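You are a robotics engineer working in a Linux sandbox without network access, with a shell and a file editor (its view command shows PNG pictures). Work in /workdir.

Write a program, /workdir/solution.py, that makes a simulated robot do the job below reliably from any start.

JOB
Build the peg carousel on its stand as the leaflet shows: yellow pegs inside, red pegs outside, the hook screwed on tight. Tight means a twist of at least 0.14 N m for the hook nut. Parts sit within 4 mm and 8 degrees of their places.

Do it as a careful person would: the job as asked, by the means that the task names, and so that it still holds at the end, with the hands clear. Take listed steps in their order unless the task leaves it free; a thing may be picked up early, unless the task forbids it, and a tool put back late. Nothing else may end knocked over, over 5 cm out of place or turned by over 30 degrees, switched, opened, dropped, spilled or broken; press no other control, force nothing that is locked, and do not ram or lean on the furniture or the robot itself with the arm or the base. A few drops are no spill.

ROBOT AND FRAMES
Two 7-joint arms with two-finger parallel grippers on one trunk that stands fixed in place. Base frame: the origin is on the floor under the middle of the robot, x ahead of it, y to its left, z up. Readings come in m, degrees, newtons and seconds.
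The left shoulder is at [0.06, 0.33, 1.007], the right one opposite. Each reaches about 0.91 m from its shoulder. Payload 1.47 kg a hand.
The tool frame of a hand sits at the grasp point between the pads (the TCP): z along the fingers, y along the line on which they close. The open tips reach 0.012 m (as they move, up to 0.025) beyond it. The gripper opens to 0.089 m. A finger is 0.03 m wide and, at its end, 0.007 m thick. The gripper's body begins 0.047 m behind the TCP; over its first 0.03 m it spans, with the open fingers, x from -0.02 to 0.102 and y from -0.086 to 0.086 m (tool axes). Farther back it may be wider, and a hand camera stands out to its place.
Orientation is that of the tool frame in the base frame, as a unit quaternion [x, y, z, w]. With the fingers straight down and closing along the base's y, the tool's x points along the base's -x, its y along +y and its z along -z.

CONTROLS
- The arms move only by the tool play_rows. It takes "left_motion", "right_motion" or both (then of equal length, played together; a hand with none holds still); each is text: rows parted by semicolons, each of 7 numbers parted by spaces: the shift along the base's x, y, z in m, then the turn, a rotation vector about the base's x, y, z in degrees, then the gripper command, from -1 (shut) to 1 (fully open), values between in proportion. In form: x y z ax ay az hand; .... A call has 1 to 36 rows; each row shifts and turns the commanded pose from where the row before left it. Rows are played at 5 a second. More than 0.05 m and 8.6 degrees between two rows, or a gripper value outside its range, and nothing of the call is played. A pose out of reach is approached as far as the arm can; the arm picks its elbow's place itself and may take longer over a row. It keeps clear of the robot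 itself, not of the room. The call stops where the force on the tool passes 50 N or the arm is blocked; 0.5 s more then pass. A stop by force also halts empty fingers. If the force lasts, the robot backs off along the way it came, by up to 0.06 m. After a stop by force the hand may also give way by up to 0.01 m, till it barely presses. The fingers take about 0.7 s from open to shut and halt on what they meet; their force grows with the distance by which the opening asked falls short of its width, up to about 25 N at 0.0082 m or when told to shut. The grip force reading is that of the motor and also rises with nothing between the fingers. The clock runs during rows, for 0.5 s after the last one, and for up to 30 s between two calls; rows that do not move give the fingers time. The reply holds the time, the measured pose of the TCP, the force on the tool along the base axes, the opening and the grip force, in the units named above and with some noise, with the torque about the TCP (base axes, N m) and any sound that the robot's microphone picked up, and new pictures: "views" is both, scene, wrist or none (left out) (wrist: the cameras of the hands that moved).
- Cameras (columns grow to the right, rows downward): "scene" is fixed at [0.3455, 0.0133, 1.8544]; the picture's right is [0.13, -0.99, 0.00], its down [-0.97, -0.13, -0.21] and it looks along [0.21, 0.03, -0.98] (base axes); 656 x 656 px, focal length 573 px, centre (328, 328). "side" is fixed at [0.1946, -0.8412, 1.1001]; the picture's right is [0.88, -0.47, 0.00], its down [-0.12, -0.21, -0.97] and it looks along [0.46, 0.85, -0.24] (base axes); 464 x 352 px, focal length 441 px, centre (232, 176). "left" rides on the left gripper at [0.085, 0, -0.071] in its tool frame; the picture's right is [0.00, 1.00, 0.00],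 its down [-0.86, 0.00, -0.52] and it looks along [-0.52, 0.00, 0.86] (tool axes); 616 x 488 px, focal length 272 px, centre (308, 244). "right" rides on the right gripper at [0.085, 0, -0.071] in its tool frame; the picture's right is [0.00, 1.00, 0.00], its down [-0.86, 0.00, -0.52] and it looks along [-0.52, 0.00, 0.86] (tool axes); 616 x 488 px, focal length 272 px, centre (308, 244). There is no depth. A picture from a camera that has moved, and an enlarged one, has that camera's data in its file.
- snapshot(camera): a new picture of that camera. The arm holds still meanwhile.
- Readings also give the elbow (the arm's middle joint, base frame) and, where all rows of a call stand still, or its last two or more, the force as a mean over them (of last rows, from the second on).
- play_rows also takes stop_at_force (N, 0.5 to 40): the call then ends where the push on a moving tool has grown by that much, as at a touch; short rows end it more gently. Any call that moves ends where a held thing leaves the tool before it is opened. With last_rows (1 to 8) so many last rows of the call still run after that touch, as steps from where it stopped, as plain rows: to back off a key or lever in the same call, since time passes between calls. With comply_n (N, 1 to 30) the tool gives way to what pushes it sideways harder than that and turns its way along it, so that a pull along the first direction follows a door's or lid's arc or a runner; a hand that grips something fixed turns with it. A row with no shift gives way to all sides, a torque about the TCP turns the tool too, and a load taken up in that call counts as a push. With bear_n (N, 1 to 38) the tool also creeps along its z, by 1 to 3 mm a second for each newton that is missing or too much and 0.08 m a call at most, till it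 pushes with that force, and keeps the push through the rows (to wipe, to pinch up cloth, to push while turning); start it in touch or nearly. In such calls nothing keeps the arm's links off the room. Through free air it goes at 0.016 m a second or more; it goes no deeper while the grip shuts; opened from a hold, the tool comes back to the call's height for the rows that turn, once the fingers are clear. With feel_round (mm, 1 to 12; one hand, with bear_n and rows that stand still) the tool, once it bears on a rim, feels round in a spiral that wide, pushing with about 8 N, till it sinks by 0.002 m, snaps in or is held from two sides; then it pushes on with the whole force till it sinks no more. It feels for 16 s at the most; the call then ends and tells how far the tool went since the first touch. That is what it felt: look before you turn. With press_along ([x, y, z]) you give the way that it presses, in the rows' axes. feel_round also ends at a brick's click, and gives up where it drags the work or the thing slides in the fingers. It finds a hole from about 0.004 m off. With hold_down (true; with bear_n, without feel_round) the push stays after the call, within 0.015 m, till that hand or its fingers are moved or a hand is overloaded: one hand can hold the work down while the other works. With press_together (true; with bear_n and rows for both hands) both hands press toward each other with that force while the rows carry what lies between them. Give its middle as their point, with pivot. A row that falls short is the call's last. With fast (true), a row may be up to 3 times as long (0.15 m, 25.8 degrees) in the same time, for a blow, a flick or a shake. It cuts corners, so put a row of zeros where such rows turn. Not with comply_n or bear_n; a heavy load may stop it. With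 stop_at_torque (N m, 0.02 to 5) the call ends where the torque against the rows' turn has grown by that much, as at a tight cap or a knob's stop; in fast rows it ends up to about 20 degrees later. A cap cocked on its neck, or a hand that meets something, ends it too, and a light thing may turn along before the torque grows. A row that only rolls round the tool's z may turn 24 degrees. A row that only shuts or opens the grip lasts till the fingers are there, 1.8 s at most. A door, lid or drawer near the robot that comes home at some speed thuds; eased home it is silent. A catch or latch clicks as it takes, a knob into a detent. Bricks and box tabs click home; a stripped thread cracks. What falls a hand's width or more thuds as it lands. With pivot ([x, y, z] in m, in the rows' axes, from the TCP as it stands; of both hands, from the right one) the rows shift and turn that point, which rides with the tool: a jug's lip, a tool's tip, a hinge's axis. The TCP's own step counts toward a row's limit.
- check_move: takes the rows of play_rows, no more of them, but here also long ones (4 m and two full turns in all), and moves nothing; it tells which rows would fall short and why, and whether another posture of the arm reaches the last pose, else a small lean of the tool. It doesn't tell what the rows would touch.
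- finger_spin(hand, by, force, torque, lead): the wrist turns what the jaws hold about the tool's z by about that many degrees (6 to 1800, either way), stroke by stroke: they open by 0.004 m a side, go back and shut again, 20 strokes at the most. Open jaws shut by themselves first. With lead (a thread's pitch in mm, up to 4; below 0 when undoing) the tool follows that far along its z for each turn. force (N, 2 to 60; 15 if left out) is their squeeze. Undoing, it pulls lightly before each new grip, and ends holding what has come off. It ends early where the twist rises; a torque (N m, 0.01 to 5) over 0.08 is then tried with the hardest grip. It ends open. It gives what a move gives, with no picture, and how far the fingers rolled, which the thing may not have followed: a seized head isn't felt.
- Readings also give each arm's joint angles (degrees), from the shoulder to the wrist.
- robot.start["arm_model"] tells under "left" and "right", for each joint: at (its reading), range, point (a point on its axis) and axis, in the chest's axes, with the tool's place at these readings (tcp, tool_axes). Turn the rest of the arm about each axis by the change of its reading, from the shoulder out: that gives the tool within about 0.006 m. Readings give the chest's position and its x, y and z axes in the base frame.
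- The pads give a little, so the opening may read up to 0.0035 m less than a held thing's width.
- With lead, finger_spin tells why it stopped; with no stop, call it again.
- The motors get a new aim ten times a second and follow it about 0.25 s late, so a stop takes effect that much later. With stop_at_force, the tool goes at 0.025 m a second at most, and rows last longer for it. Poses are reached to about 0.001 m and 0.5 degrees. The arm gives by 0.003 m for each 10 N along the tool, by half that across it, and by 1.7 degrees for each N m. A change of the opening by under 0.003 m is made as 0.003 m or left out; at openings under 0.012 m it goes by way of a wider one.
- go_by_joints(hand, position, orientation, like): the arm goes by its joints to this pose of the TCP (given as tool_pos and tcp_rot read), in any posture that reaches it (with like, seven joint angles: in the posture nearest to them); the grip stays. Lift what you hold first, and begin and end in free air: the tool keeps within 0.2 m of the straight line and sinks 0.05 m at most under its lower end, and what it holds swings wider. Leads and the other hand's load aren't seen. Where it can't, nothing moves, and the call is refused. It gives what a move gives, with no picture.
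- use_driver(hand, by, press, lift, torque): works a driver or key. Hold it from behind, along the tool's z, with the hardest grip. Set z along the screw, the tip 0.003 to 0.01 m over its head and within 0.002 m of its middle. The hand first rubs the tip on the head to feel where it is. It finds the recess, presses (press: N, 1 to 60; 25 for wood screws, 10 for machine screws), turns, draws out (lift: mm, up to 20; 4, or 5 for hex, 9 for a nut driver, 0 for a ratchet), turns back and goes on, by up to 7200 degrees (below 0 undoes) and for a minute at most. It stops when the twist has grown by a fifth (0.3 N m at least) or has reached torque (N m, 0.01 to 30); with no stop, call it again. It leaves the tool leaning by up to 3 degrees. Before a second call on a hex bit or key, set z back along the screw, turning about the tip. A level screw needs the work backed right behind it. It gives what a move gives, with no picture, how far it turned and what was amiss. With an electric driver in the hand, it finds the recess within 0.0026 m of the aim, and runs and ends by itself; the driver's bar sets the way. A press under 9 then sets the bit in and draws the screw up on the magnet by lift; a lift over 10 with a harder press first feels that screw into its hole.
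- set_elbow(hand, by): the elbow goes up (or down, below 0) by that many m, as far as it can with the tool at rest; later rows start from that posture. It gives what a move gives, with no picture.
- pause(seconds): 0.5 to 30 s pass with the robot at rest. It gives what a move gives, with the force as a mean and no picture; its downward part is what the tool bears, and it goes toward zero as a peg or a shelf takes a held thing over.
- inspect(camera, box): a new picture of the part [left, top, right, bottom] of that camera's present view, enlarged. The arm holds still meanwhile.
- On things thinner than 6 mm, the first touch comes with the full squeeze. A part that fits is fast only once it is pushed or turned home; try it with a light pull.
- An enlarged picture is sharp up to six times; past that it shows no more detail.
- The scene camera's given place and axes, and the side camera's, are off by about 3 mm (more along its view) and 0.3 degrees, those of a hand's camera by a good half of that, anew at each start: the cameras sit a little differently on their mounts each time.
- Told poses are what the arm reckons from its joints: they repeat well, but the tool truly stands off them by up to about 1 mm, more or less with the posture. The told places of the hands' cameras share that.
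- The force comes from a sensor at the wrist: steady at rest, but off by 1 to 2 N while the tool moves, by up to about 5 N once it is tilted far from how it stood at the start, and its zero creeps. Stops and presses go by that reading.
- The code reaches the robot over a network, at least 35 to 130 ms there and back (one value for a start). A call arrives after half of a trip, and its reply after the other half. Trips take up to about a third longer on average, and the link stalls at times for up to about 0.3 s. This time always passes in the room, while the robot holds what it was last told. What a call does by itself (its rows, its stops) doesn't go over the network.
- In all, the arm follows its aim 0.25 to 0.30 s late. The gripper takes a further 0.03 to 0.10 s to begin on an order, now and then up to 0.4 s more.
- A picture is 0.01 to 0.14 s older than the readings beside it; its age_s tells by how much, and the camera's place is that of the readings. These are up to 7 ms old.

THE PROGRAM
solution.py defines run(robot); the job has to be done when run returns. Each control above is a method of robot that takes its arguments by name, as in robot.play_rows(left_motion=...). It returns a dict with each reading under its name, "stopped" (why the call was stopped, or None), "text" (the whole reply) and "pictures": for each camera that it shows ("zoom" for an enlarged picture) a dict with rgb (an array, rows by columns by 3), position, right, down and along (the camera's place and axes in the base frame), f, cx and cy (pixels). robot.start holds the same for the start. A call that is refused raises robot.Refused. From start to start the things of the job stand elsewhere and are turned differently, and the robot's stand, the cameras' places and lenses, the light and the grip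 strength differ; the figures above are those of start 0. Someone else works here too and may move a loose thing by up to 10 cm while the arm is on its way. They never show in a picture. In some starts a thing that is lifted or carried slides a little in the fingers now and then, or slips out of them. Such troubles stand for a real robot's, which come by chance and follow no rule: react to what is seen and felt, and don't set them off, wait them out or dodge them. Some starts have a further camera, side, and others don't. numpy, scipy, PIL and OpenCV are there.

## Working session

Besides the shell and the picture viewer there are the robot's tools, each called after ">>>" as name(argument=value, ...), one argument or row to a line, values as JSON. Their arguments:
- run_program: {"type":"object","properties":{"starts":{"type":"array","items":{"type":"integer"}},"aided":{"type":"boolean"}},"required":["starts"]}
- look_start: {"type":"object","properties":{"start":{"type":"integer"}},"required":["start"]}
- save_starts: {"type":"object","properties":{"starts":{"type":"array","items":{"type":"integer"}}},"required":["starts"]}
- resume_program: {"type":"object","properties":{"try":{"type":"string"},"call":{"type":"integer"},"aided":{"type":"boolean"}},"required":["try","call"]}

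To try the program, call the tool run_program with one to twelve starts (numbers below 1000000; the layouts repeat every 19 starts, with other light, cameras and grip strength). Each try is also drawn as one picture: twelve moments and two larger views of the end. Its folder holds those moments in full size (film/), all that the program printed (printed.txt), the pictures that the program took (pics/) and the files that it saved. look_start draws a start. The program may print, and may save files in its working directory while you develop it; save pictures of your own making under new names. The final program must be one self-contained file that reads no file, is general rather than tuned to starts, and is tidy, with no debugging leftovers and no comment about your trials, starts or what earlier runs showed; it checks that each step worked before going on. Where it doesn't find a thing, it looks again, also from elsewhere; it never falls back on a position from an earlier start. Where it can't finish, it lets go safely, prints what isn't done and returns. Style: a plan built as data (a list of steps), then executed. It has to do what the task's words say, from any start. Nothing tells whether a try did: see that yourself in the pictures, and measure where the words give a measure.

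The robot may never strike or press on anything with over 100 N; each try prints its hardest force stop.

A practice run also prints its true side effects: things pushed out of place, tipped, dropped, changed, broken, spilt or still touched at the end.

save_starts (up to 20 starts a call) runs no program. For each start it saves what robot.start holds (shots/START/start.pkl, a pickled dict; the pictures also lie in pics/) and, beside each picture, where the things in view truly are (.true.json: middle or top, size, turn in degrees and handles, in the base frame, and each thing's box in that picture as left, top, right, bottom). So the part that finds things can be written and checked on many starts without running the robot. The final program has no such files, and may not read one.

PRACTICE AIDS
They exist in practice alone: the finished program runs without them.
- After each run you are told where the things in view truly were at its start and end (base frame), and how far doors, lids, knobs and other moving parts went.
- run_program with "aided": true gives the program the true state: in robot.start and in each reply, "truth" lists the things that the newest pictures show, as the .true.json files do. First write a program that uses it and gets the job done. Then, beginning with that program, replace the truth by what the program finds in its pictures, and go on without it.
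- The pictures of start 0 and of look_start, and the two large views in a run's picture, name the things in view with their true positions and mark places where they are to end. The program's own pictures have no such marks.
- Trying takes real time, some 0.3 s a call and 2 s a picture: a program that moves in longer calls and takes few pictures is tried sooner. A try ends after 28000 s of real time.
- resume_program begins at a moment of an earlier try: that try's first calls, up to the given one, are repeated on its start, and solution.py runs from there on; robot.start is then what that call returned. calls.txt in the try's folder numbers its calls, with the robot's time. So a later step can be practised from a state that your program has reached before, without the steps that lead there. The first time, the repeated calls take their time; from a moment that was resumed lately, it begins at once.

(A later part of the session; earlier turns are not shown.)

```bash
cd /workdir && cat src/00_base.py src/50_robot.py src/60_bench.py
```

```text
"""Builds the peg carousel: six arms into the hub, the hook nut onto its stud, then the pegs.

Every part is found by fitting its shape to the pictures, picked with a grip that also suits its
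place (passed from hand to hand where it lies the wrong way round), measured again in the fingers,
set in by touch and looked at afterwards. Lengths are in metres, the parts' drawings in millimetres.
"""
import itertools
from contextlib import suppress
from dataclasses import dataclass, field
from functools import cached_property, lru_cache

import cv2
import numpy as np
from scipy import ndimage
from scipy.spatial import ConvexHull, cKDTree
from scipy.spatial.transform import Rotation

MM = 0.001
UP = np.array([0.0, 0.0, 1.0])
HANDS = ("left", "right")
OTHER = {"left": "right", "right": "left"}


class Setback(Exception):
    """A step did not work; it can be tried again after a new look."""


# ---------------------------------------------------------------- poses (4 x 4 matrices)

def unit(v):
    return np.asarray(v, float) / np.linalg.norm(v)


def dot(a, b):
    return np.einsum("...i,...i", a, b)


def units(v):
    return v / np.maximum(np.linalg.norm(v, axis=-1, keepdims=True), 1e-9)


def pose(rotation=None, position=(0, 0, 0)):
    T = np.eye(4)
    T[:3, 3] = position
    if rotation is not None:
        T[:3, :3] = rotation
    return T


def inverse(T):
    return pose(T[:3, :3].T, -T[:3, :3].T @ T[:3, 3])


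def carry(T, points):
    return np.asarray(points, float) @ T[:3, :3].T + T[:3, 3]


def within(T, points):
    """The points as the frame T has them."""
    return (np.asarray(points, float) - T[:3, 3]) @ T[:3, :3]


def spin(vector):
    """The rotation matrix of a rotation vector in radians."""
    return cv2.Rodrigues(np.asarray(vector, float))[0]


def turn(yaw=0.0, pitch=0.0, roll=0.0):
    """Turns about z, then the new y, then the new x, in degrees."""
    a, b, c = np.radians([yaw, pitch, roll])
    return spin([0, 0, a]) @ spin([0, b, 0]) @ spin([c, 0, 0])


def turn_between(A, B):
    """The rotation vector, in base axes, that takes orientation A to B."""
    return Rotation.from_matrix(B[:3, :3] @ A[:3, :3].T).as_rotvec()


def degrees_between(A, B):
    return np.degrees(np.linalg.norm(turn_between(A, B)))


def shifted(T, by):
    return pose(T[:3, :3], T[:3, 3] + by)


def raised(T, by):
    return shifted(T, UP * by)


def nudged(T, twist):
    """T shifted and turned about its own origin, both in base axes."""
    return pose(spin(twist[3:]) @ T[:3, :3], T[:3, 3] + twist[:3])


def twist_between(A, B):
    return np.r_[B[:3, 3] - A[:3, 3], turn_between(A, B)]


def blend(A, B, share):
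    return nudged(A, share * twist_between(A, B))


def cross_matrix(v):
    return np.array([[0, -v[2], v[1]], [v[2], 0, -v[0]], [-v[1], v[0], 0]])


def twist_map(frame, point):
    """Takes a twist of a frame, in its own axes, to the twist in base axes of a point riding on it."""
    R = frame[:3, :3]
    return np.block([[R, -cross_matrix(point - frame[:3, 3]) @ R], [np.zeros((3, 3)), R]])


def stiffness(shift, degrees):
    """The inverse covariance of a pose that is known to within these amounts."""
    spread = np.r_[np.broadcast_to(shift, 3), np.radians(np.broadcast_to(degrees, 3))]
    return np.diag(spread ** -2.0)


def heading(v):
    return np.degrees(np.arctan2(v[1], v[0]))


def lean(v):
    """Degrees between a unit vector and straight up."""
    return np.degrees(np.arccos(np.clip(v[2], -1, 1)))


# ---------------------------------------------------------------- the robot

FULL_OPENING = 0.089
HOVER = 0.075
ROLL = 135
HAND_CAMERA = pose(np.column_stack([(0, 1, 0), unit([-0.8563, 0, -0.5165]), unit([-0.5165, 0, 0.8563])]), (0.085, 0, -0.071))


def facing(yaw, pitch=0.0):
    """A tool orientation: its camera on the side of this heading, its fingers tipped that way by the pitch."""
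    return turn(yaw, -pitch, 180)


class Camera:
    def __init__(self, rig, name, doubt, spread):
        self.rig, self.name, self.mount = rig, name, Mount(np.eye(4), doubt, spread)
        self.first = rig.robot.start["pictures"][name]

    def whole(self):
        """The camera's present field of view, without a new picture."""
        view = View(dict(self.first, rgb=np.zeros((8, 8, 3))), self.mount, self.rig.blockers(self.name))
        view.size = 2 * view.centre
        if self.name in HANDS:
            view.told = self.rig.hands[self.name].tool @ HAND_CAMERA
        return view

    def take(self, middle, zoom):
        size = np.array([self.first["cx"], self.first["cy"]]) * 2
        extent = size / np.clip(zoom, 1, 6)
        corner = np.clip(middle - extent / 2, 0, size - extent)
        reply = self.rig.call("inspect", camera=self.name, box=[int(round(v)) for v in (*corner, *(corner + extent))])
        return View(reply["pictures"]["zoom"], self.mount, self.rig.blockers(self.name))

    def look(self, points, margin=0.012, tiles=1):
        """New enlarged pictures that together cover the points: up to so many tiles each way."""
        view = self.whole()
        pixels, depth = view.project(points)
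        inside = view.shows(points)
        if not inside.any():
            return []
        pad = margin * view.f / depth[inside].min()
        low, high = np.maximum(pixels[inside].min(0) - pad, 0), np.minimum(pixels[inside].max(0) + pad, view.size)
        zoom = tiles / ((high - low) / view.size).max()
        extent = view.size / min(zoom, 6)
        counts = np.ceil((high - low) / extent - 1e-6).astype(int)
        middles = [low + (high - low) * (np.array(cell) + 0.5) / counts for cell in np.ndindex(*counts)]
        return [self.take(middle, zoom) for middle in middles if (abs(pixels[inside] - middle) < extent / 2).all(1).any()]


class Hand:
    """One arm with its gripper and camera; load is the part that it holds, at pose grip in the tool frame."""

    def __init__(self, rig, name):
        start = rig.robot.start
        self.rig, self.name = rig, name
        self.chain = Chain(start["arm_model"][name], pose(np.array(start["chest axes"]).T, start["chest position"]))
        self.camera = Camera(rig, name, 0.7 * MM, stiffness(2 * MM, 0.2))
        self.asked = FULL_OPENING
        self.load, self.grip = None, None

    @property
    def other(self):
        return self.rig.hands[OTHER[self.name]]

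    def reading(self, name):
        return np.array(self.rig.readings[f"{self.name}_{name}"])

    @property
    def tool(self):
        return pose(Rotation.from_quat(self.reading("tcp_rot")).as_matrix(), self.reading("tool_pos"))

    @property
    def shape(self):
        return gripper_shape(int(round(self.reading("opening") / MM)))

    @property
    def bodies(self):
        return [(self.shape, self.tool), *self.chain.bodies(self.reading("joint angles"))]

    def room(self, clutter, T, most=0.02):
        """The headroom and the spacing that the gripper and its load would have at tool pose T."""
        bodies = [(self.shape, T)] + ([(self.load.kind.shape, T @ self.grip)] if self.load else [])
        return np.min([(min(most, clutter.headroom(*body)), clutter.spacing(*body, most)) for body in bodies], axis=0)

    def rows(self, poses):
        steps = [twist_between(A, B) for A, B in zip([self.tool, *poses], poses)] or [np.zeros(6)]
        return [" ".join(f"{v:.5f}" for v in (*s[:3], *np.degrees(s[3:]), 2 * self.asked / FULL_OPENING - 1)) for s in steps]

    def play(self, poses, opening=None, **options):
        """One row to each pose, with the new opening from half way on; returns why the arm stopped early, if it did."""
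        rows = self.rows(poses)[:max(0, min(len(poses) // 2, len(poses) - 5))]
        self.asked = self.asked if opening is None else np.clip(opening, 0, FULL_OPENING)
        rows += self.rows(poses)[len(rows):]
        for first in range(0, len(rows), 36):
            stopped = self.rig.call("play_rows", **{f"{self.name}_motion": ";".join(rows[first:first + 36])}, **options)["stopped"]
            if self.load:
                self.load.pose = self.tool @ self.grip
                if not self.holds:
                    lost, self.load = self.load, None
                    self.rig.missed.append(lost.middle)
                    raise Setback(f"the {lost.kind.name} slipped out of the fingers")
            if stopped:
                return stopped
        return None

    def move(self, *goals, step=0.02, **options):
        """Goes along straight lines through the goals."""
        path = [self.tool]
        for goal in goals:
            path += sweep(path[-1], goal, step=step)
        return self.play(eased(path), **options)

    def home_in(self, goal):
        """Goes to a pose, and repeats what the friction of the joints has left of the way."""
        self.move(goal)
        for _ in range(3):
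            if np.linalg.norm((self.tool - goal)[:2, 3]) > 0.7 * MM:
                self.play([goal])

    @property
    def holds(self):
        """Whether the fingers, told to shut, stand on something."""
        return self.asked == 0 and self.reading("opening") > 2.5 * MM

    def seize(self, part, grip):
        """Shuts the fingers on a part, which they centre and square up."""
        self.play([], 0.0)
        found, width = self.reading("opening") / MM, grip.width
        if not max(width - 4.5, 2.5) < found < width + 2:
            self.play([], (max(width, found) + 8) * MM)
            raise Setback(f"the {part.kind.name} measured {found:.0f} mm in the fingers instead of {width}")
        off = twist_between(np.eye(4), inverse(self.tool) @ part.pose @ inverse(grip.pose))
        self.load, self.grip = part, nudged(np.eye(4), off * (1, 0, 1, 0, 1, 0)) @ grip.pose

    def release(self, opening):
        self.load = None
        self.play([], opening * MM)

    def reaches(self, poses, margin=3):
        return np.isfinite(self.chain.solve(np.array(poses), margin)[1])

    def inward(self, T):
        return units((self.chain.shoulder - T[:3, 3]) * (1, 1, 0))

    def drawn_in(self, T):
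        """The pose, brought as much nearer to the shoulder as is needed to reach it."""
        poses = [shifted(T, self.inward(T) * d) for d in np.arange(0, 0.1, 0.005)]
        return poses[self.reaches(poses, 4).argmax()]

    def withdraw(self, back, far=HOVER):
        """Moves along back; the later part may slant inward to stay within reach."""
        self.move(*(self.drawn_in(shifted(self.tool, back * far * k / 3)) for k in (1, 2, 3)), step=0.012)

    def can_follow(self, path):
        joints, awkward = self.chain.solve(np.array(path), margin=3)
        rolls = np.r_[self.reading("joint angles")[6], joints[:, 6]]
        return np.isfinite(awkward[2:]).all() and abs(np.diff(rolls)).max() < 90

    def route(self, goal, clutter, margin=0.015):
        """The lowest way to the goal, up, across and down, that the arm can follow with room to spare."""
        start = self.tool
        ends = [(T[:3, 3], self.room(clutter, T, margin)) for T in (start, goal)]

        def clear(T):
            wanted = [np.minimum(room, 0.7 * room) - MM + 0.1 * np.linalg.norm(T[:3, 3] - end) for end, room in ends]
            return (self.room(clutter, T, margin) >= np.minimum(margin, np.minimum(*wanted))).all()

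        def aloft(T, height, back):
            return shifted(T, UP * max(0, height - T[2, 3]) + back * self.inward(T))

        lowest = min(start[2, 3], goal[2, 3])
        for back, rise in itertools.product((0, 0.04, 0.1, -0.06), np.arange(0, 0.25, 0.03)):
            up, down = aloft(start, lowest + rise, back), aloft(goal, lowest + rise, back)
            for turns in (0, 1, -1):
                legs = ((start, up, 0), (up, down, turns), (down, goal, 0))
                path = [start] + [T for A, B, n in legs if A is up or not np.allclose(A, B) for T in sweep(A, B, n)]
                if self.can_follow(path):
                    if all(map(clear, path[1:])):
                        return path
                    break
        return None

    def travel(self, goal, clutter, opening=None):
        path = self.route(goal, clutter)
        if path is None:
            raise Setback(f"the {self.name} arm has no free way")
        stopped = self.play(eased(path) + [goal], opening)
        if stopped:
            raise Setback(f"the {self.name} arm was stopped on its way: {stopped}")

    def swing(self, goal):
        """Goes by the joints into the posture that suits the goal best; tells whether it could."""
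        joints = self.chain.solve(goal[None], margin=3)[0][0]
        try:
            self.rig.call("go_by_joints", hand=self.name, position=goal[:3, 3].tolist(), like=joints.tolist(),
                          orientation=Rotation.from_matrix(goal[:3, :3]).as_quat().tolist())
        except self.rig.robot.Refused:
            return False
        return True

    @property
    def rest(self):
        return pose(facing(0), self.chain.shoulder * (1, 1.55, 1) + (0.27, 0, 0))

    def vantage(self, target, way, distance, clutter):
        """A tool pose from which the camera sees the target, as nearly as may be from the given way."""
        tools = []
        for yaw, pitch in itertools.product(range(0, 360, 15), range(-30, 51, 10)):
            camera = pose(facing(yaw, pitch)) @ HAND_CAMERA
            sight = camera[:3, :3] @ unit([0, -0.1, 1])
            tools.append((pose(facing(yaw, pitch), target - distance * sight - camera[:3, 3]), -sight @ way))
        tools, match = map(np.array, zip(*tools))
        joints, awkward = self.chain.solve(tools)
        cost = 4 * np.arccos(match.clip(-1, 1)) + awkward + abs(joints[:, 6] - self.reading("joint angles")[6]) / 400
        for k in np.argsort(cost)[:np.isfinite(cost).sum()]:
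            if self.room(clutter, tools[k]).min() >= 0.015:
                return tools[k]
        return None


class Rig:
    """The robot with its latest readings, and the places where parts have gone missing."""

    def __init__(self, robot):
        self.robot, self.readings, self.missed = robot, dict(robot.start), []
        self.hands = {name: Hand(self, name) for name in HANDS}
        self.scene = Camera(self, "scene", 1.5 * MM, stiffness((3 * MM, 3 * MM, 6 * MM), 0.3))

    def call(self, control, **arguments):
        reply = getattr(self.robot, control)(**arguments)
        self.readings.update(reply)
        return reply

    def blockers(self, camera):
        """The robot's bodies that may hide things from the named camera."""
        bodies = []
        for name, hand in self.hands.items():
            if name == camera:
                mirrored = 2 * bool(hand.load)  # the pads reflect what they hold, which blurs its edges there
                bodies.append((gripper_shape(int(round(hand.reading("opening") / MM)) - mirrored, False), hand.tool))
            else:
                bodies += hand.bodies
        return bodies


# ---------------------------------------------------------------- the work place

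SURE = 0.6


def way(azimuth, elevation):
    return turn(azimuth, -elevation)[:, 0]


def side_of(name):
    return 1 if name == "left" else -1


class Bench:
    """What stands fixed: the hub on its stand, and the mat with the racks on it and the leaflet behind it."""

    def __init__(self, hub, mat):
        self.hub, self.mat = hub, mat
        self.bodies = [(HUB, hub), (RACKS, mat), (MAT, mat), (LEAFLET, mat)]

    def grid(self, xs, ys, zs=(0,)):
        """Points given in mm from the middle of the mat's top."""
        return carry(self.mat, box(xs, ys, zs) * MM)

    def ground(self, points):
        on_mat = (abs(within(self.mat, points)[:, :2]) < MAT_HALF + MM).all(1)
        return self.mat[2, 3] - MAT_THICK * ~on_mat

    def by_leaflet(self, points):
        """Which points are at the leaflet or behind it."""
        x, y, z = np.moveaxis(within(self.mat, points), -1, 0)
        return (x > 0.172 + 0.45 * z) & (abs(y) < 0.215)

    def over_table(self, points):
        x, y, _ = np.moveaxis(within(self.mat, points), -1, 0)
        return (x > TABLE[0, 0]) & (x < TABLE[-1, 0]) & (abs(y) < TABLE[-1, 1])

    def clutter(self, bodies=(), lift=0.0):
        """The bench with further bodies on it; with a lift, also the layer in which loose parts may stand."""
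        return Clutter(self.bodies + list(bodies), lambda points: self.ground(points) + lift)


def pad_mark(view):
    """Where the open finger pads are, and where a hand camera's view has them."""
    tool, blockers, view.blockers = view.told @ inverse(HAND_CAMERA), view.blockers, ()
    seen = fit(PADS, "black", tool, [view], reaches=(5, 4, 3, 2, 2, 1, 0, 0), prior=stiffness(0.01, 0.05), doubt=1e-5)
    view.blockers = blockers
    return view, tool[:3, 3], seen.pose[:3, 3]


def measured_bench(rough, hub_views, mat_views, pad_views):
    """The bench as all the views have it, once the cameras' mounts are made to agree on it."""
    level, hub, mat = stiffness(0.03, (0.03, 0.03, 10)), rough.hub, rough.mat

    def own_guess(view):
        return spot(HUB_FACE, "light", view, hub[:3, 3], (0.025, 0.025), heading(hub[:, 0]) + np.arange(-4, 5, 2), MM)[0]

    hub_fit = fit(HUB, "light", hub, hub_views, (), (3, 2, 1, 0, 0), level, doubt=8 * MM, guess=own_guess)
    hub_fit.sightings = [s for s in hub_fit.sightings if s.matched > SURE * s.expected]
    if len({s.view.mount for s in hub_fit.sightings}) < 3:
        raise Setback("the cameras do not agree on the hub")
    calibrate([hub_fit], map(pad_mark, pad_views))
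    for reaches, doubt in (((14, 10, 7, 5, 3, 2, 1, 0, 0), 4 * MM), ((2, 1, 0, 0), None)):
        hub_fit = fit(HUB, "light", hub_fit.pose, [s.view for s in hub_fit.sightings], (), (2, 1, 0, 0), level, doubt=doubt)
        mat = pose(mat[:3, :3], (*mat[:2, 3], hub_fit.pose[2, 3] - HUB_HEIGHT))
        mat_fit = fit(MAT, "mat", mat, mat_views, (), reaches, level, stride=2, doubt=doubt)
        mat_fit.sightings = [s for s in mat_fit.sightings if s.matched > 0.4 * s.expected]
        calibrate([hub_fit, mat_fit], map(pad_mark, pad_views))
        hub, mat = hub_fit.pose, mat_fit.pose
    if min(hub_fit.score, mat_fit.score) < SURE:
        raise Setback("the hub and the mat do not look as they should")
    return Bench(pose(turn(heading(hub[:, 0])), hub[:3, 3]), pose(turn(heading(mat[:, 0])), (*mat[:2, 3], hub[2, 3] - HUB_HEIGHT)))
```

```bash
cd /workdir && cat src/62_kinds.py src/66_planner.py
```

```text
# ---------------------------------------------------------------- the parts and how to grip them

@dataclass(eq=False)
class Grip:
    """A part's pose in the tool frame and, in that frame, the middle of the pads' touch.

    Grips of one family differ only in the pads' offset from the bite.
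    """
    pose: np.ndarray
    width: int
    touch: np.ndarray = (0, 0, 0.018)
    cost: float = 0.0
    family: tuple = ()
    offset: tuple = ()


@lru_cache(None)
def grips_on(shape, bites):
    """All grips on bites given as (centre, closing axis, width, cost), with the cost of a small contact added."""
    pad = box(np.arange(-14.25, 15, 1.5), [0], np.arange(-0.75, -38, -1.5)) * MM
    grips = []
    for (centre, axis, width, cost), flip, pitch in itertools.product(bites, (1, -1), range(0, 360, 15)):
        y = flip * np.array(axis, float)
        z = spin(y * np.radians(pitch)) @ (-UP if abs(y[2]) < 0.5 else np.array([1.0, 0, 0]))
        R, tip = np.column_stack([np.cross(y, z), y, z]), finger_tip(width)
        for side, reach in itertools.product((0, -7, 7, -12, 12), (1.5, 4.5, 9, 18)):
            tool = pose(R, (centre - R @ (side, 0, tip - reach)) * MM)
            faces = [carry(tool, pad + np.array([0, sign * (width / 2 - 0.7), tip]) * MM) for sign in (1, -1)]
            patch = pad[np.maximum(*map(shape.distance, faces)) < 0][:, ::2] / MM
            if len(patch) > 9 and gripper_shape(width + 2).distance(within(tool, shape.cloud)).min() > 0.3 * MM:
                narrow, long = np.sqrt(np.linalg.eigvalsh(np.cov(patch.T)).clip(0))
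                poor = 2 * ramp(narrow, 3, 1) + 1.5 * ramp(long, 5, 2) + ramp(len(patch), 70, 12) + abs(side) / 60
                touch = np.array([patch[:, 0].mean(), 0, patch[:, 1].mean() + tip]) * MM
                grips.append(Grip(inverse(tool), width, touch, cost + poor, (centre, axis, flip, pitch), (side, reach)))
    return grips


@dataclass(eq=False)
class Kind:
    """A sort of part. Lookalikes are turns that change its looks little, twins those that suit its seat as well.

    Entry is how far it goes into its seat, slack how far above that the fingers may let go, crown where to press.
    """
    name: str
    shape: Shape
    colour: str
    count: int = 1
    bites: tuple = ()
    lookalikes: tuple = ()
    entry: float = 0.0
    slack: float = 0.0
    twins: tuple = (np.eye(4),)
    crown: tuple = (-0.002, 0, 0.012)

    @property
    def grips(self):
        return grips_on(self.shape, self.bites)


@dataclass(eq=False)
class Part:
    kind: Kind
    pose: np.ndarray
    score: float = 1.0

    @property
    def body(self):
        return self.kind.shape, self.pose

    @property
    def middle(self):
        return carry(self.pose, self.kind.shape.middle)

    @property
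    def corners(self):
        return carry(self.pose, self.kind.shape.corners)

    @property
    def outline(self):
        return carry(self.pose, self.kind.shape.edges[0])


@dataclass(eq=False)
class Seat:
    """The place of a part on its host, which is the seat of another part."""
    kind: Kind
    host: object
    offset: np.ndarray
    part: Part = None
    home: bool = False

    @property
    def pose(self):
        return (self.host.part.pose if self.host.part else self.host.pose) @ self.offset

    def misfit(self, T, place=None):
        """How far a part at pose T is beside this seat's axis, how high above the seat, and by how many degrees askew."""
        place = self.pose if place is None else place
        x, y, z = within(place, T[:3, 3])
        askew = lean(T[:3, 2]) if self.kind is HOOKS else min(degrees_between(place @ twin, T) for twin in self.kind.twins)
        return np.hypot(x, y), z, askew


X, Y, Z = (1, 0, 0), (0, 1, 0), (0, 0, 1)
ARM_BITES = (((12, 0, 6), Y, 12, 0.0), ((25, 0, 6), Y, 12, 0.1), ((54, 0, 6), Y, 19, 0.4), ((100, 0, 6), Y, 19, 0.8),
             ((25, 0, 6), Z, 12, 0.3), ((54, 0, 6), Z, 12, 0.3), ((77, 0, 6), Z, 12, 0.3), ((100, 0, 6), Z, 12, 0.6),
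             ((0, 0, -9), X, 12, 1.0), ((0, 2, -12), X, 12, 1.0), ((0, -2, -12), X, 12, 1.0))
PEG_BITES = (((0, 0, 5.5), Y, 16, 0.0), ((0, 0, 5.5), X, 20, 0.2), ((0, 0, -20), Y, 9, 0.3), ((0, 0, -36), Y, 9, 0.3),
             ((0, 0, -42), X, 10, 0.3), ((0, 0, -19.5), Z, 61, 0.5))
HOOK_BITES = (((0, 0, 57), Y, 8, 0.0),
              *(((0, 0, 6), tuple(turn(a)[:, 0]), 54, 0.6) for a in range(0, 180, 30)),
              *((tuple(turn(a) @ (21, 0, 6)), Z, 12, 0.0) for a in range(0, 360, 45)))
HALF_TURNS = (np.eye(4), pose(turn(180)))
EIGHTHS = tuple(pose(turn(a)) for a in range(0, 360, 45))
ROLLS = tuple(pose(turn(roll=a), (np.eye(3) - turn(roll=a)) @ UP * 0.006) for a in (90, 180, 270))
HUBS = Kind("hub", HUB, "light")
ARMS = Kind("arm", ARM, "blue", 6, ARM_BITES, ROLLS, 0.020, 0.003)
HOOKS = Kind("hook", HOOK, "white", 1, HOOK_BITES, EIGHTHS[1:], 0.011, 0.003, EIGHTHS)
YELLOW_PEGS = Kind("yellow peg", PEG, "yellow", 6, PEG_BITES, EIGHTHS[1:4], 0.050, 0.018, HALF_TURNS, (0, 0, 0.011))
RED_PEGS = Kind("red peg", PEG, "red", 6, PEG_BITES, EIGHTHS[1:4], 0.050, 0.018, HALF_TURNS, (0, 0, 0.011))
KINDS = (ARMS, YELLOW_PEGS, RED_PEGS, HOOKS)


# ---------------------------------------------------------------- planning a part's way

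MOUTH = prism(circle(14, 8)[:-1], [3]) * MM


@dataclass(eq=False)
class Hold:
    """A hand on a part at a station: the fingers come or go along back, opened to so many mm."""
    station: object
    grip: Grip
    tool: np.ndarray
    opening: int
    back: np.ndarray
    cost: float

    @property
    def hand(self):
        return self.station.hand


class Station:
    """The ways in which one hand can hold a part where it lies or is to go; target is that part or seat.

    With a cant the pads meet the part askew by so many degrees, and square it up as they shut.
    """

    def __init__(self, hand, target, at, clutter, extra=0.0, grips=None, cant=0):
        self.hand, self.target, self.pose, self.clutter, self.cant = hand, target, at, clutter, cant
        self.grips, self.holds, askew = grips or target.kind.grips, {}, turn(roll=cant)
        self.tools = np.array([at @ inverse(grip.pose) @ pose(askew, grip.touch - askew @ grip.touch) for grip in self.grips])
        leans = np.degrees(np.arccos(-self.tools[:, 2, 2].clip(-1, 1)))
        self.rough = np.where(leans < 70, extra + (leans / 40) ** 2 + [grip.cost for grip in self.grips], np.inf)
        if isinstance(target, Seat):
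            self.rough += [seating_cost(target.kind, grip) for grip in self.grips]
        possible = np.isfinite(self.rough)
        joints, awkward = hand.chain.solve(self.tools[possible])
        self.rough[possible] += awkward
        if isinstance(target, Seat) and target.kind is HOOKS:
            self.rough[possible] += ramp(joints[:, 6], 25 - ROLL, 85 - ROLL) * 3

    @cached_property
    def with_part(self):
        return self.clutter.plus((self.target.kind.shape, self.pose))

    def hold(self, index):
        """The hold with this grip, or None if the fingers have no room."""
        if index not in self.holds:
            self.holds[index] = self.find_hold(self.grips[index], self.tools[index], self.rough[index])
        return self.holds[index]

    def find_hold(self, grip, tool, cost):
        shut = gripper_shape(grip.width)
        headroom = self.clutter.headroom(shut, tool)
        if headroom < 1.2 * MM or self.clutter.spacing(shut, tool, 2 * MM) < 1.2 * MM:
            return None
        widest = self.with_part.spacing(gripper_shape(grip.width + 14), tool, 7 * MM)
        opening = grip.width + int(np.clip(7.5 + widest / MM, 4, 14))
        shape = gripper_shape(opening)
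        upward = unit(UP - tool[:3, 1] * tool[2, 1])
        ways = [(min(self.with_part.spacing(shape, shifted(tool, back * d), 7 * MM) for d in (0, 0.012, 0.027, 0.05, HOVER)), back)
                for back in (upward, -tool[:3, 2])[:1 + (upward @ tool[:3, 2] > -0.99)]]
        room, back = max(ways, key=lambda option: option[0] + option[1][2] * MM)
        room = min(room, *(self.clutter.spacing(shut, raised(tool, d), 7 * MM) for d in (0.015, 0.04, HOVER)))
        if isinstance(self.target, Seat):
            hovers = [shifted(tool, back * 0.02), raised(tool, self.target.kind.entry + 0.008)]
        else:
            hovers = [shifted(tool, back * HOVER), raised(tool, 0.05)]
        if room < 1.0 * MM or not self.hand.reaches(hovers, 4).all():
            return None
        cost += 4 * ramp(room, 6 * MM, 0) ** 2 + 0.5 * ramp(headroom, 3 * MM, 1 * MM)
        if isinstance(self.target, Seat):
            cost += 3 * self.clutter.hidden((hovers[1] @ HAND_CAMERA)[:3, 3], carry(self.target.pose, MOUTH)).mean()
        return Hold(self, grip, tool, opening, back, cost)

    def ranked(self):
        return np.argsort(self.rough)[:np.isfinite(self.rough).sum()]


def seating_cost(kind, grip):
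    """What speaks against pushing a part into its seat with this grip."""
    (_, _, z), axis, flip, pitch = grip.family
    if kind is HOOKS:
        return 0 if z > 50 and pitch == 0 and grip.offset == (0, 18) else np.inf
    if kind is ARMS:
        return within(grip.pose, grip.touch)[0] / 0.02 + (flip < 0) if axis == Y else np.inf
    return 1.0 * (axis != Y) + 0.5 * (20 < pitch < 70) if z > 0 else np.inf


def best_holds(stations, count):
    """The best holds at these stations, one of each family at the most."""
    options = sorted(((s.rough[k], n, k) for n, s in enumerate(stations) for k in s.ranked()))
    best = {}
    for rough, number, index in options:
        station = stations[number]
        family = number, station.grips[index].family
        if family in best and best[family].cost <= rough:
            continue
        if len(best) >= count and sorted(hold.cost for hold in best.values())[count - 1] <= rough:
            break
        hold = station.hold(index)
        if hold and (family not in best or hold.cost < best[family].cost):
            best[family] = hold
    return sorted(best.values(), key=lambda hold: hold.cost)[:count]


@dataclass(eq=False)
class Pass:
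    """A part goes, at this pose, to the taker's grip."""
    pose: np.ndarray
    taker: Hand
    grip: Grip
    cost: float


@dataclass(eq=False)
class Transfer:
    pick: Hold
    place: Hold
    passes: tuple = ()

    @property
    def cost(self):
        return self.pick.cost + self.place.cost + sum(step.cost for step in self.passes)


def direct_transfer(picks, places):
    """The best way with one grip from any of the picks to any of the places."""
    pairs = [(pick, place) for pick in picks for place in places if pick.hand is place.hand]
    rough = np.array([pick.rough + place.rough for pick, place in pairs], ndmin=2)
    best = None
    for flat in np.argsort(rough, axis=None)[:np.isfinite(rough).sum()]:
        pair, index = divmod(flat, rough.shape[1])
        if best and best.cost <= rough[pair, index]:
            break
        first = pairs[pair][0].hold(index)
        last = first and pairs[pair][1].hold(index)
        if last and (not best or first.cost + last.cost < best.cost):
            best = Transfer(first, last)
    return best


def apart(clutter, bodies, least):
    return all(clutter.spacing(*body, least) >= least for body in bodies)


PRESS_HOVER = 0.05


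def fingertip_poses(hand, point, clutter):
    """The best tool poses that have the shut fingertips on a point, as (cost, hand, pose, the arm's bodies)."""
    turns = np.array(list(itertools.product(range(0, 360, 15), (0, 15, -15, 30, -30, 45, -45))))
    tools = np.array([pose(facing(*t), point - facing(*t) @ (-13 * np.sign(t[1]), 0, finger_tip(0)) * MM) for t in turns])
    joints, awkward = hand.chain.solve(tools, 6)
    cost = awkward + (turns[:, 1] / 35) ** 2 + abs(joints[:, 6] - hand.reading("joint angles")[6]) / 300
    shut, options = gripper_shape(0), []
    for k in np.argsort(cost)[:np.isfinite(cost).sum()]:
        ends = [raised(tools[k], z) for z in (-0.004, PRESS_HOVER / 2, PRESS_HOVER)]
        if hand.reaches(ends).all() and all(clutter.spacing(shut, T, 5 * MM) > 4 * MM for T in ends):
            options.append((cost[k], hand, tools[k], [(shut, tools[k]), *hand.chain.bodies(joints[k])[1:]]))
    return options[:60]


def pressing_poses(hands, points, clutter):
    """A hand and its tool pose for each of one or two points that are to be pressed together, if there are any."""
    best, chosen = np.inf, None
    for order in itertools.permutations(hands, len(points)):
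        firsts, *seconds = [fingertip_poses(hand, point, clutter) for hand, point in zip(order, points)]
        for cost, hand, tool, bodies in firsts:
            if not seconds and cost < best:
                best, chosen = cost, {hand: tool}
            taken = seconds and cost < best and Clutter(bodies, None)
            for more, other, other_tool, other_bodies in seconds[0] if taken else ():
                if cost + more >= best:
                    break
                room = min(taken.spacing(*body, 0.05) for body in other_bodies)
                if room > 0.015 and (total := cost + more + 2 * ramp(room, 0.05, 0.015)) < best:
                    best, chosen = total, {hand: tool, other: other_tool}
    return chosen


PASS_PLAY = 12


@lru_cache(None)
def passing_room(shape, given, taken):
    """The least room between two grippers, and between them and the part, while it changes hands."""
    if given.pose[2, :3] @ taken.pose[2, :3] > 0.3:
        return 0.0
    room = 0.01
    for still, moving in ((given, taken), (taken, given)):
        other = carry(moving.pose @ inverse(still.pose), gripper_shape(still.width).cloud)
        other = other[np.linalg.norm(other, axis=1) < 0.25]
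        opened = gripper_shape(moving.width + PASS_PLAY)
        for back in (0, 0.02, 0.045, HOVER):
            room = min(room, opened.distance(other + UP * back).min(),
                       2 * opened.distance(carry(moving.pose, shape.cloud) + UP * back).min())
            if room < 4 * MM:
                return room
    return room


def meeting(kind, giver, given, taker, taken, clutter, spots):
    """The best pass between two hands with these grips, if there is one."""
    room = passing_room(kind.shape, given, taken)
    if room < 4 * MM:
        return None
    a, b = given.pose[2, :3], taken.pose[2, :3]
    across = unit(a - b) * side_of(taker.name)
    down = unit(a + b + 1e-3 * (given.pose[0, :3] - across * (across @ given.pose[0, :3])))
    frame = np.column_stack([np.cross(down, across), across, -down])
    turns = [turn(yaw, 0, roll) @ turn(0, pitch) @ frame.T for yaw, roll, pitch in
             itertools.product((0, -25, 25), (0, -20, 20), (0, -20, -45, 20))]
    poses = np.array([pose(R, spot - R @ kind.shape.middle) for R in turns for spot in spots])
    cost, postures = 0, []
    for hand, grip in ((giver, given), (taker, taken)):
        tools = poses @ inverse(grip.pose)
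        joints, awkward = hand.chain.solve(tools)
        cost = cost + awkward + hand.chain.solve(tools @ pose(None, -UP * HOVER), margin=8)[1] + ramp(tools[:, 2, 2], -0.5, 0.3)
        postures.append((hand, grip, tools, joints))
    cost = cost / 2 + 4 * (poses[:, 2, 3] - poses[:, 2, 3].min())
    for k in np.argsort(cost)[:min(12, np.isfinite(cost).sum())]:
        shapes = [(gripper_shape(grip.width + PASS_PLAY), tools[k]) for _, grip, tools, _ in postures]
        one, two = (hand.chain.bodies(joints[k])[2:] for hand, _, _, joints in postures)
        if all(clutter.gap(*body) >= 0.015 for body in shapes + [(kind.shape, poses[k])]) and apart(Clutter(one, None), two, 0.02):
            return Pass(poses[k], taker, taken, 3 + cost[k] + 2 * ramp(room, 10 * MM, 4 * MM))
    return None


def passed_transfer(picks, places, clutter, spots):
    """The best way from any of the picks to any of the places by one pass between the hands, or else by two."""
    kind = picks[0].target.kind
    firsts, lasts = ([hold for name in HANDS for hold in best_holds([s for s in stations if s.hand.name == name], 24)]
                     for stations in (picks, places))
    pairs, best = sorted(itertools.product(firsts, lasts), key=lambda pair: pair[0].cost + pair[1].cost), None
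    meet = lru_cache(None)(lambda *holds: meeting(kind, *holds, clutter, spots))
    for first, last in pairs:
        if best and best.cost <= first.cost + last.cost + 3.5:
            break
        step = first.hand is not last.hand and meet(first.hand, first.grip, last.hand, last.grip)
        if step and (not best or first.cost + last.cost + step.cost < best.cost):
            best = Transfer(first, last, (step,))
    between = {grip.family: grip for grip in sorted(kind.grips, key=lambda grip: -grip.cost) if grip.family[3] % 45 == 0}
    between = sorted(between.values(), key=lambda grip: grip.cost)
    for first, last in [pair for pair in pairs if pair[0].hand is pair[1].hand][:20]:
        hand, other = first.hand, first.hand.other
        for grip in between:
            if best and best.cost <= first.cost + last.cost + grip.cost + 8:
                break
            there = passing_room(kind.shape, grip, last.grip) >= 4 * MM and meet(hand, first.grip, other, grip)
            back = there and meet(other, grip, hand, last.grip)
            if back and (not best or first.cost + last.cost + there.cost + back.cost < best.cost):
                best = Transfer(first, last, (there, back))
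                break
    return best
```

```bash
cd /workdir && cat dev/hook.py | head -80; cat dev/build.sh; grep -n "press\|TRUE" runs/036_start17/printed.txt | cut -c1-220 | tail -60
```

```text
# ======== dev only
import pickle as _pk, time as _tm, sys as _sys, os as _os, json as _js, traceback as _tb
np.set_printoptions(precision=4,suppress=True,linewidth=170)
_LOG=None
def log(*a):
    global _LOG
    if _LOG is None: _LOG=open('diag.txt','w')
    print('[%d %.0f]'%(REC.n,REC.t),*a,file=_LOG,flush=True)
class _Rec:
    def __init__(s,r,start,n):
        s.r=r;s.start=start;s.Refused=r.Refused;s.f=open('log.pk','wb');s.n=n;s.t=0;s.t0=_tm.time();s.w('start',{},start)
    def w(s,name,k,rep):
        rep={a:b for a,b in rep.items() if a!='truth'};s.t=rep.get('t',s.t)
        if name!='start' and 'pictures' in rep: rep['pictures']={c:dict(p,rgb=cv2.imencode('.jpg',p['rgb'],[1,97,cv2.IMWRITE_JPEG_SAMPLING_FACTOR,cv2.IMWRITE_JPEG_SAMPLING_FACTOR_444])[1]) for c,p in rep['pictures'].items()}
        _pk.dump((s.n,name,k,rep,_tm.time()-s.t0),s.f);s.f.flush();s.n+=1
    def __getattr__(s,name):
        def f(**k):
            try: rep=getattr(s.r,name)(**k)
            except s.Refused as e: log('REFUSED',name,e);raise
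            s.w(name,k,rep)
            if rep.get('stopped'): log('   stop:',str(rep['stopped'])[:150])
            snd=[l for l in rep.get('text','').split('\n') if 'sound' in l.lower() or 'heard' in l.lower()]
            if snd: log('   sound:',snd)
            return rep
        return f
def ypr(T): return np.round(Rotation.from_matrix(T[:3,:3]).as_euler('ZYX',degrees=True),1)
def tw(A,B): return (np.r_[(inverse(A)@B)[:3,3]*1e3,np.degrees(Rotation.from_matrix(A[:3,:3].T@B[:3,:3]).as_rotvec())]).round(1)
def show(h): return '%s %s ax%s f%d p%d op%d lean%.0f c%.1f'%(h.hand.name[0],np.round(h.grip.family[0]).astype(int).tolist(),np.argmax(np.abs(h.grip.family[1])),h.grip.family[2],h.grip.family[3],h.opening-h.grip.width,lean(-(h.station.pose@inverse(h.grip.pose))[:3,2]),h.cost)
def _cams(j): return [j.rig.scene]+[h.camera for h in j.hands]
def _pt(p): return p and (p.kind.name,p.pose,p.score)
def save(j,tag):
    if not j.hub.part: return
    _os.makedirs('ck',exist_ok=True)
    _pk.dump(dict(hubpart=j.hub.part.pose,hub=j.bench.hub,mat=j.bench.mat,mounts=[(c.mount.offset,c.mount.grey) for c in _cams(j)],loose=[_pt(p) for p in j.loose],seats=[_pt(s.part) for s in j.seats],home=[s.home for s in j.seats],
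        hands=[(h.asked,_pt(h.load),h.grip) for h in j.hands],missed=j.missed,tag=tag,extra={k:v for k,v in vars(j).items() if isinstance(v,(int,float,bool))}),open('ck/%d.pk'%(REC.n-1),'wb'));log('CK',REC.n-1,tag)
def restore(j,c):
    K={k.name:k for k in KINDS};P=lambda t:t and Part(K[t[0]],*t[1:])
    j.bench=Bench(c['hub'],c['mat']);j.hub.part=Part(HUBS,c.get('hubpart',c['hub']@pose(turn(-4))));j.loose=[P(t) for t in c['loose']];j.missed[:]=c['missed'];vars(j).update(c['extra'])
    for s,t,h in zip(j.seats,c['seats'],c.get('home') or map(bool,c['seats'])): s.part,s.home=P(t),h
    for cam,(o,g) in zip(_cams(j),c['mounts']): cam.mount.offset,cam.mount.grey=o,g
    for h,(a,p,g) in zip(j.hands,c['hands']): h.asked,h.load,h.grip=a,P(p),g
def _wrap(cls,name,before=None,after=None):
    f=getattr(cls,name,None)
    if f is None: return
    def g(s,*a,**k):
        x=before(s,*a) if before else None
        try: r=f(s,*a,**k)
        except Setback as e:
            if not hasattr(e,'seen'): e.seen=1;log('SETBACK in',name,':',e)
            raise
        if after: after(s,x,r,*a)
        return r
    setattr(cls,name,g)
_fit=fit;_FITS=[];_NF=[0]
def fit(*a,**k):
    f=_fit(*a,**k);_FITS[:]=_FITS[-3:]+[(a[0],f,a[4] if len(a)>4 else k.get('others',()))];return f
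def shot(tag,n=1):
    _os.makedirs('fits',exist_ok=True);items=_FITS[-n:]
    for v in dict.fromkeys(s.view for _,f,_ in items for s in f.sightings):
        im=v.rgb[...,::-1].astype('u1').copy()
        for shape,f,others in items:
            for s in f.sightings:
                if s.view is v:
                    w,nn,o=visible_edges(shape,s.pose,v,others,1)
                    for p,k in zip(v.project(w)[0],o): cv2.circle(im,tuple(((p-.5)*16).astype(int)),12,(0,255,0) if k else (255,0,255),-1,cv2.LINE_AA,4)
        cv2.putText(im,'%d %s '%(REC.n-1,tag)+' '.join('%.2f'%f.score for _,f,_ in items),(5,18),0,.6,(255,255,255),2)
        _NF[0]+=1;cv2.imwrite('fits/%04d_%s_%d.jpg'%(REC.n-1,tag,_NF[0]),im);break
def _refit(s,x,r,part,views,*a):
    if len(views)<3: log('   refit',part.kind.name,'%.2f'%part.score,_FITS[-1][1].expected,tw(x,_FITS[-1][1].pose));shot('refit')
def _instrument():
    _wrap(Job,'find_bench',None,lambda s,x,r:(log('bench',s.bench.hub[:3,3],ypr(s.bench.hub),(s.bench.mat-s.bench.hub)[:3,3]),save(s,'bench')))
    _wrap(Job,'survey',None,lambda s,x,r,*a:(log('survey',*[k.name+str(sorted(round(p.score*100) for p in s.loose if p.kind is k)) for k in KINDS]),save(s,'survey')))
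    _wrap(Job,'look_around',lambda s,p:log('   look around',p.round(3)))
    _wrap(Job,'plan',lambda s,*a:_tm.time(),lambda s,x,r,*a:log('plan',r and (r.pick.station.target.kind.name,r.pick.station.pose[:3,3].round(3),ypr(r.pick.station.pose).round(),show(r.pick),'->',round(heading((r.place.station.pose-s.bench.hub)[:3,3])),show(r.place),[round(q.cost,1) for q in r.passes]),'%.1fs'%(_tm.time()-x)))
    _wrap(Job,'park',lambda s,p,*a:log('park',p.kind.name,p.pose[:3,3].round(3)),lambda s,x,r,*a:save(s,'parked %s'%r))
    _wrap(Job,'refit',lambda s,p,*a:p.pose,_refit)
    _wrap(Job,'close_in',None,lambda s,x,r,h,*a:log('   seized %.1f'%(h.reading('opening')*1e3),h.reading('contact_force'),h.reading('grasp_force')))
    _wrap(Job,'pick');_wrap(Job,'recognise');_wrap(Job,'go');_wrap(Job,'set_down')
#!/bin/bash
# build.sh [experiment files...]  -> solution.py with the dev hook;  RESUME="run n" to start from a checkpoint
cd /workdir && rm -f dev/resume.json
[ -n "$RESUME" ] && python -c "import json;d,n='$RESUME'.split();json.dump([d,int(n)],open('dev/resume.json','w'))"
cat src/*.py "$@" dev/hook.py > solution.py && python -c "import ast;ast.parse(open('solution.py').read())"
```

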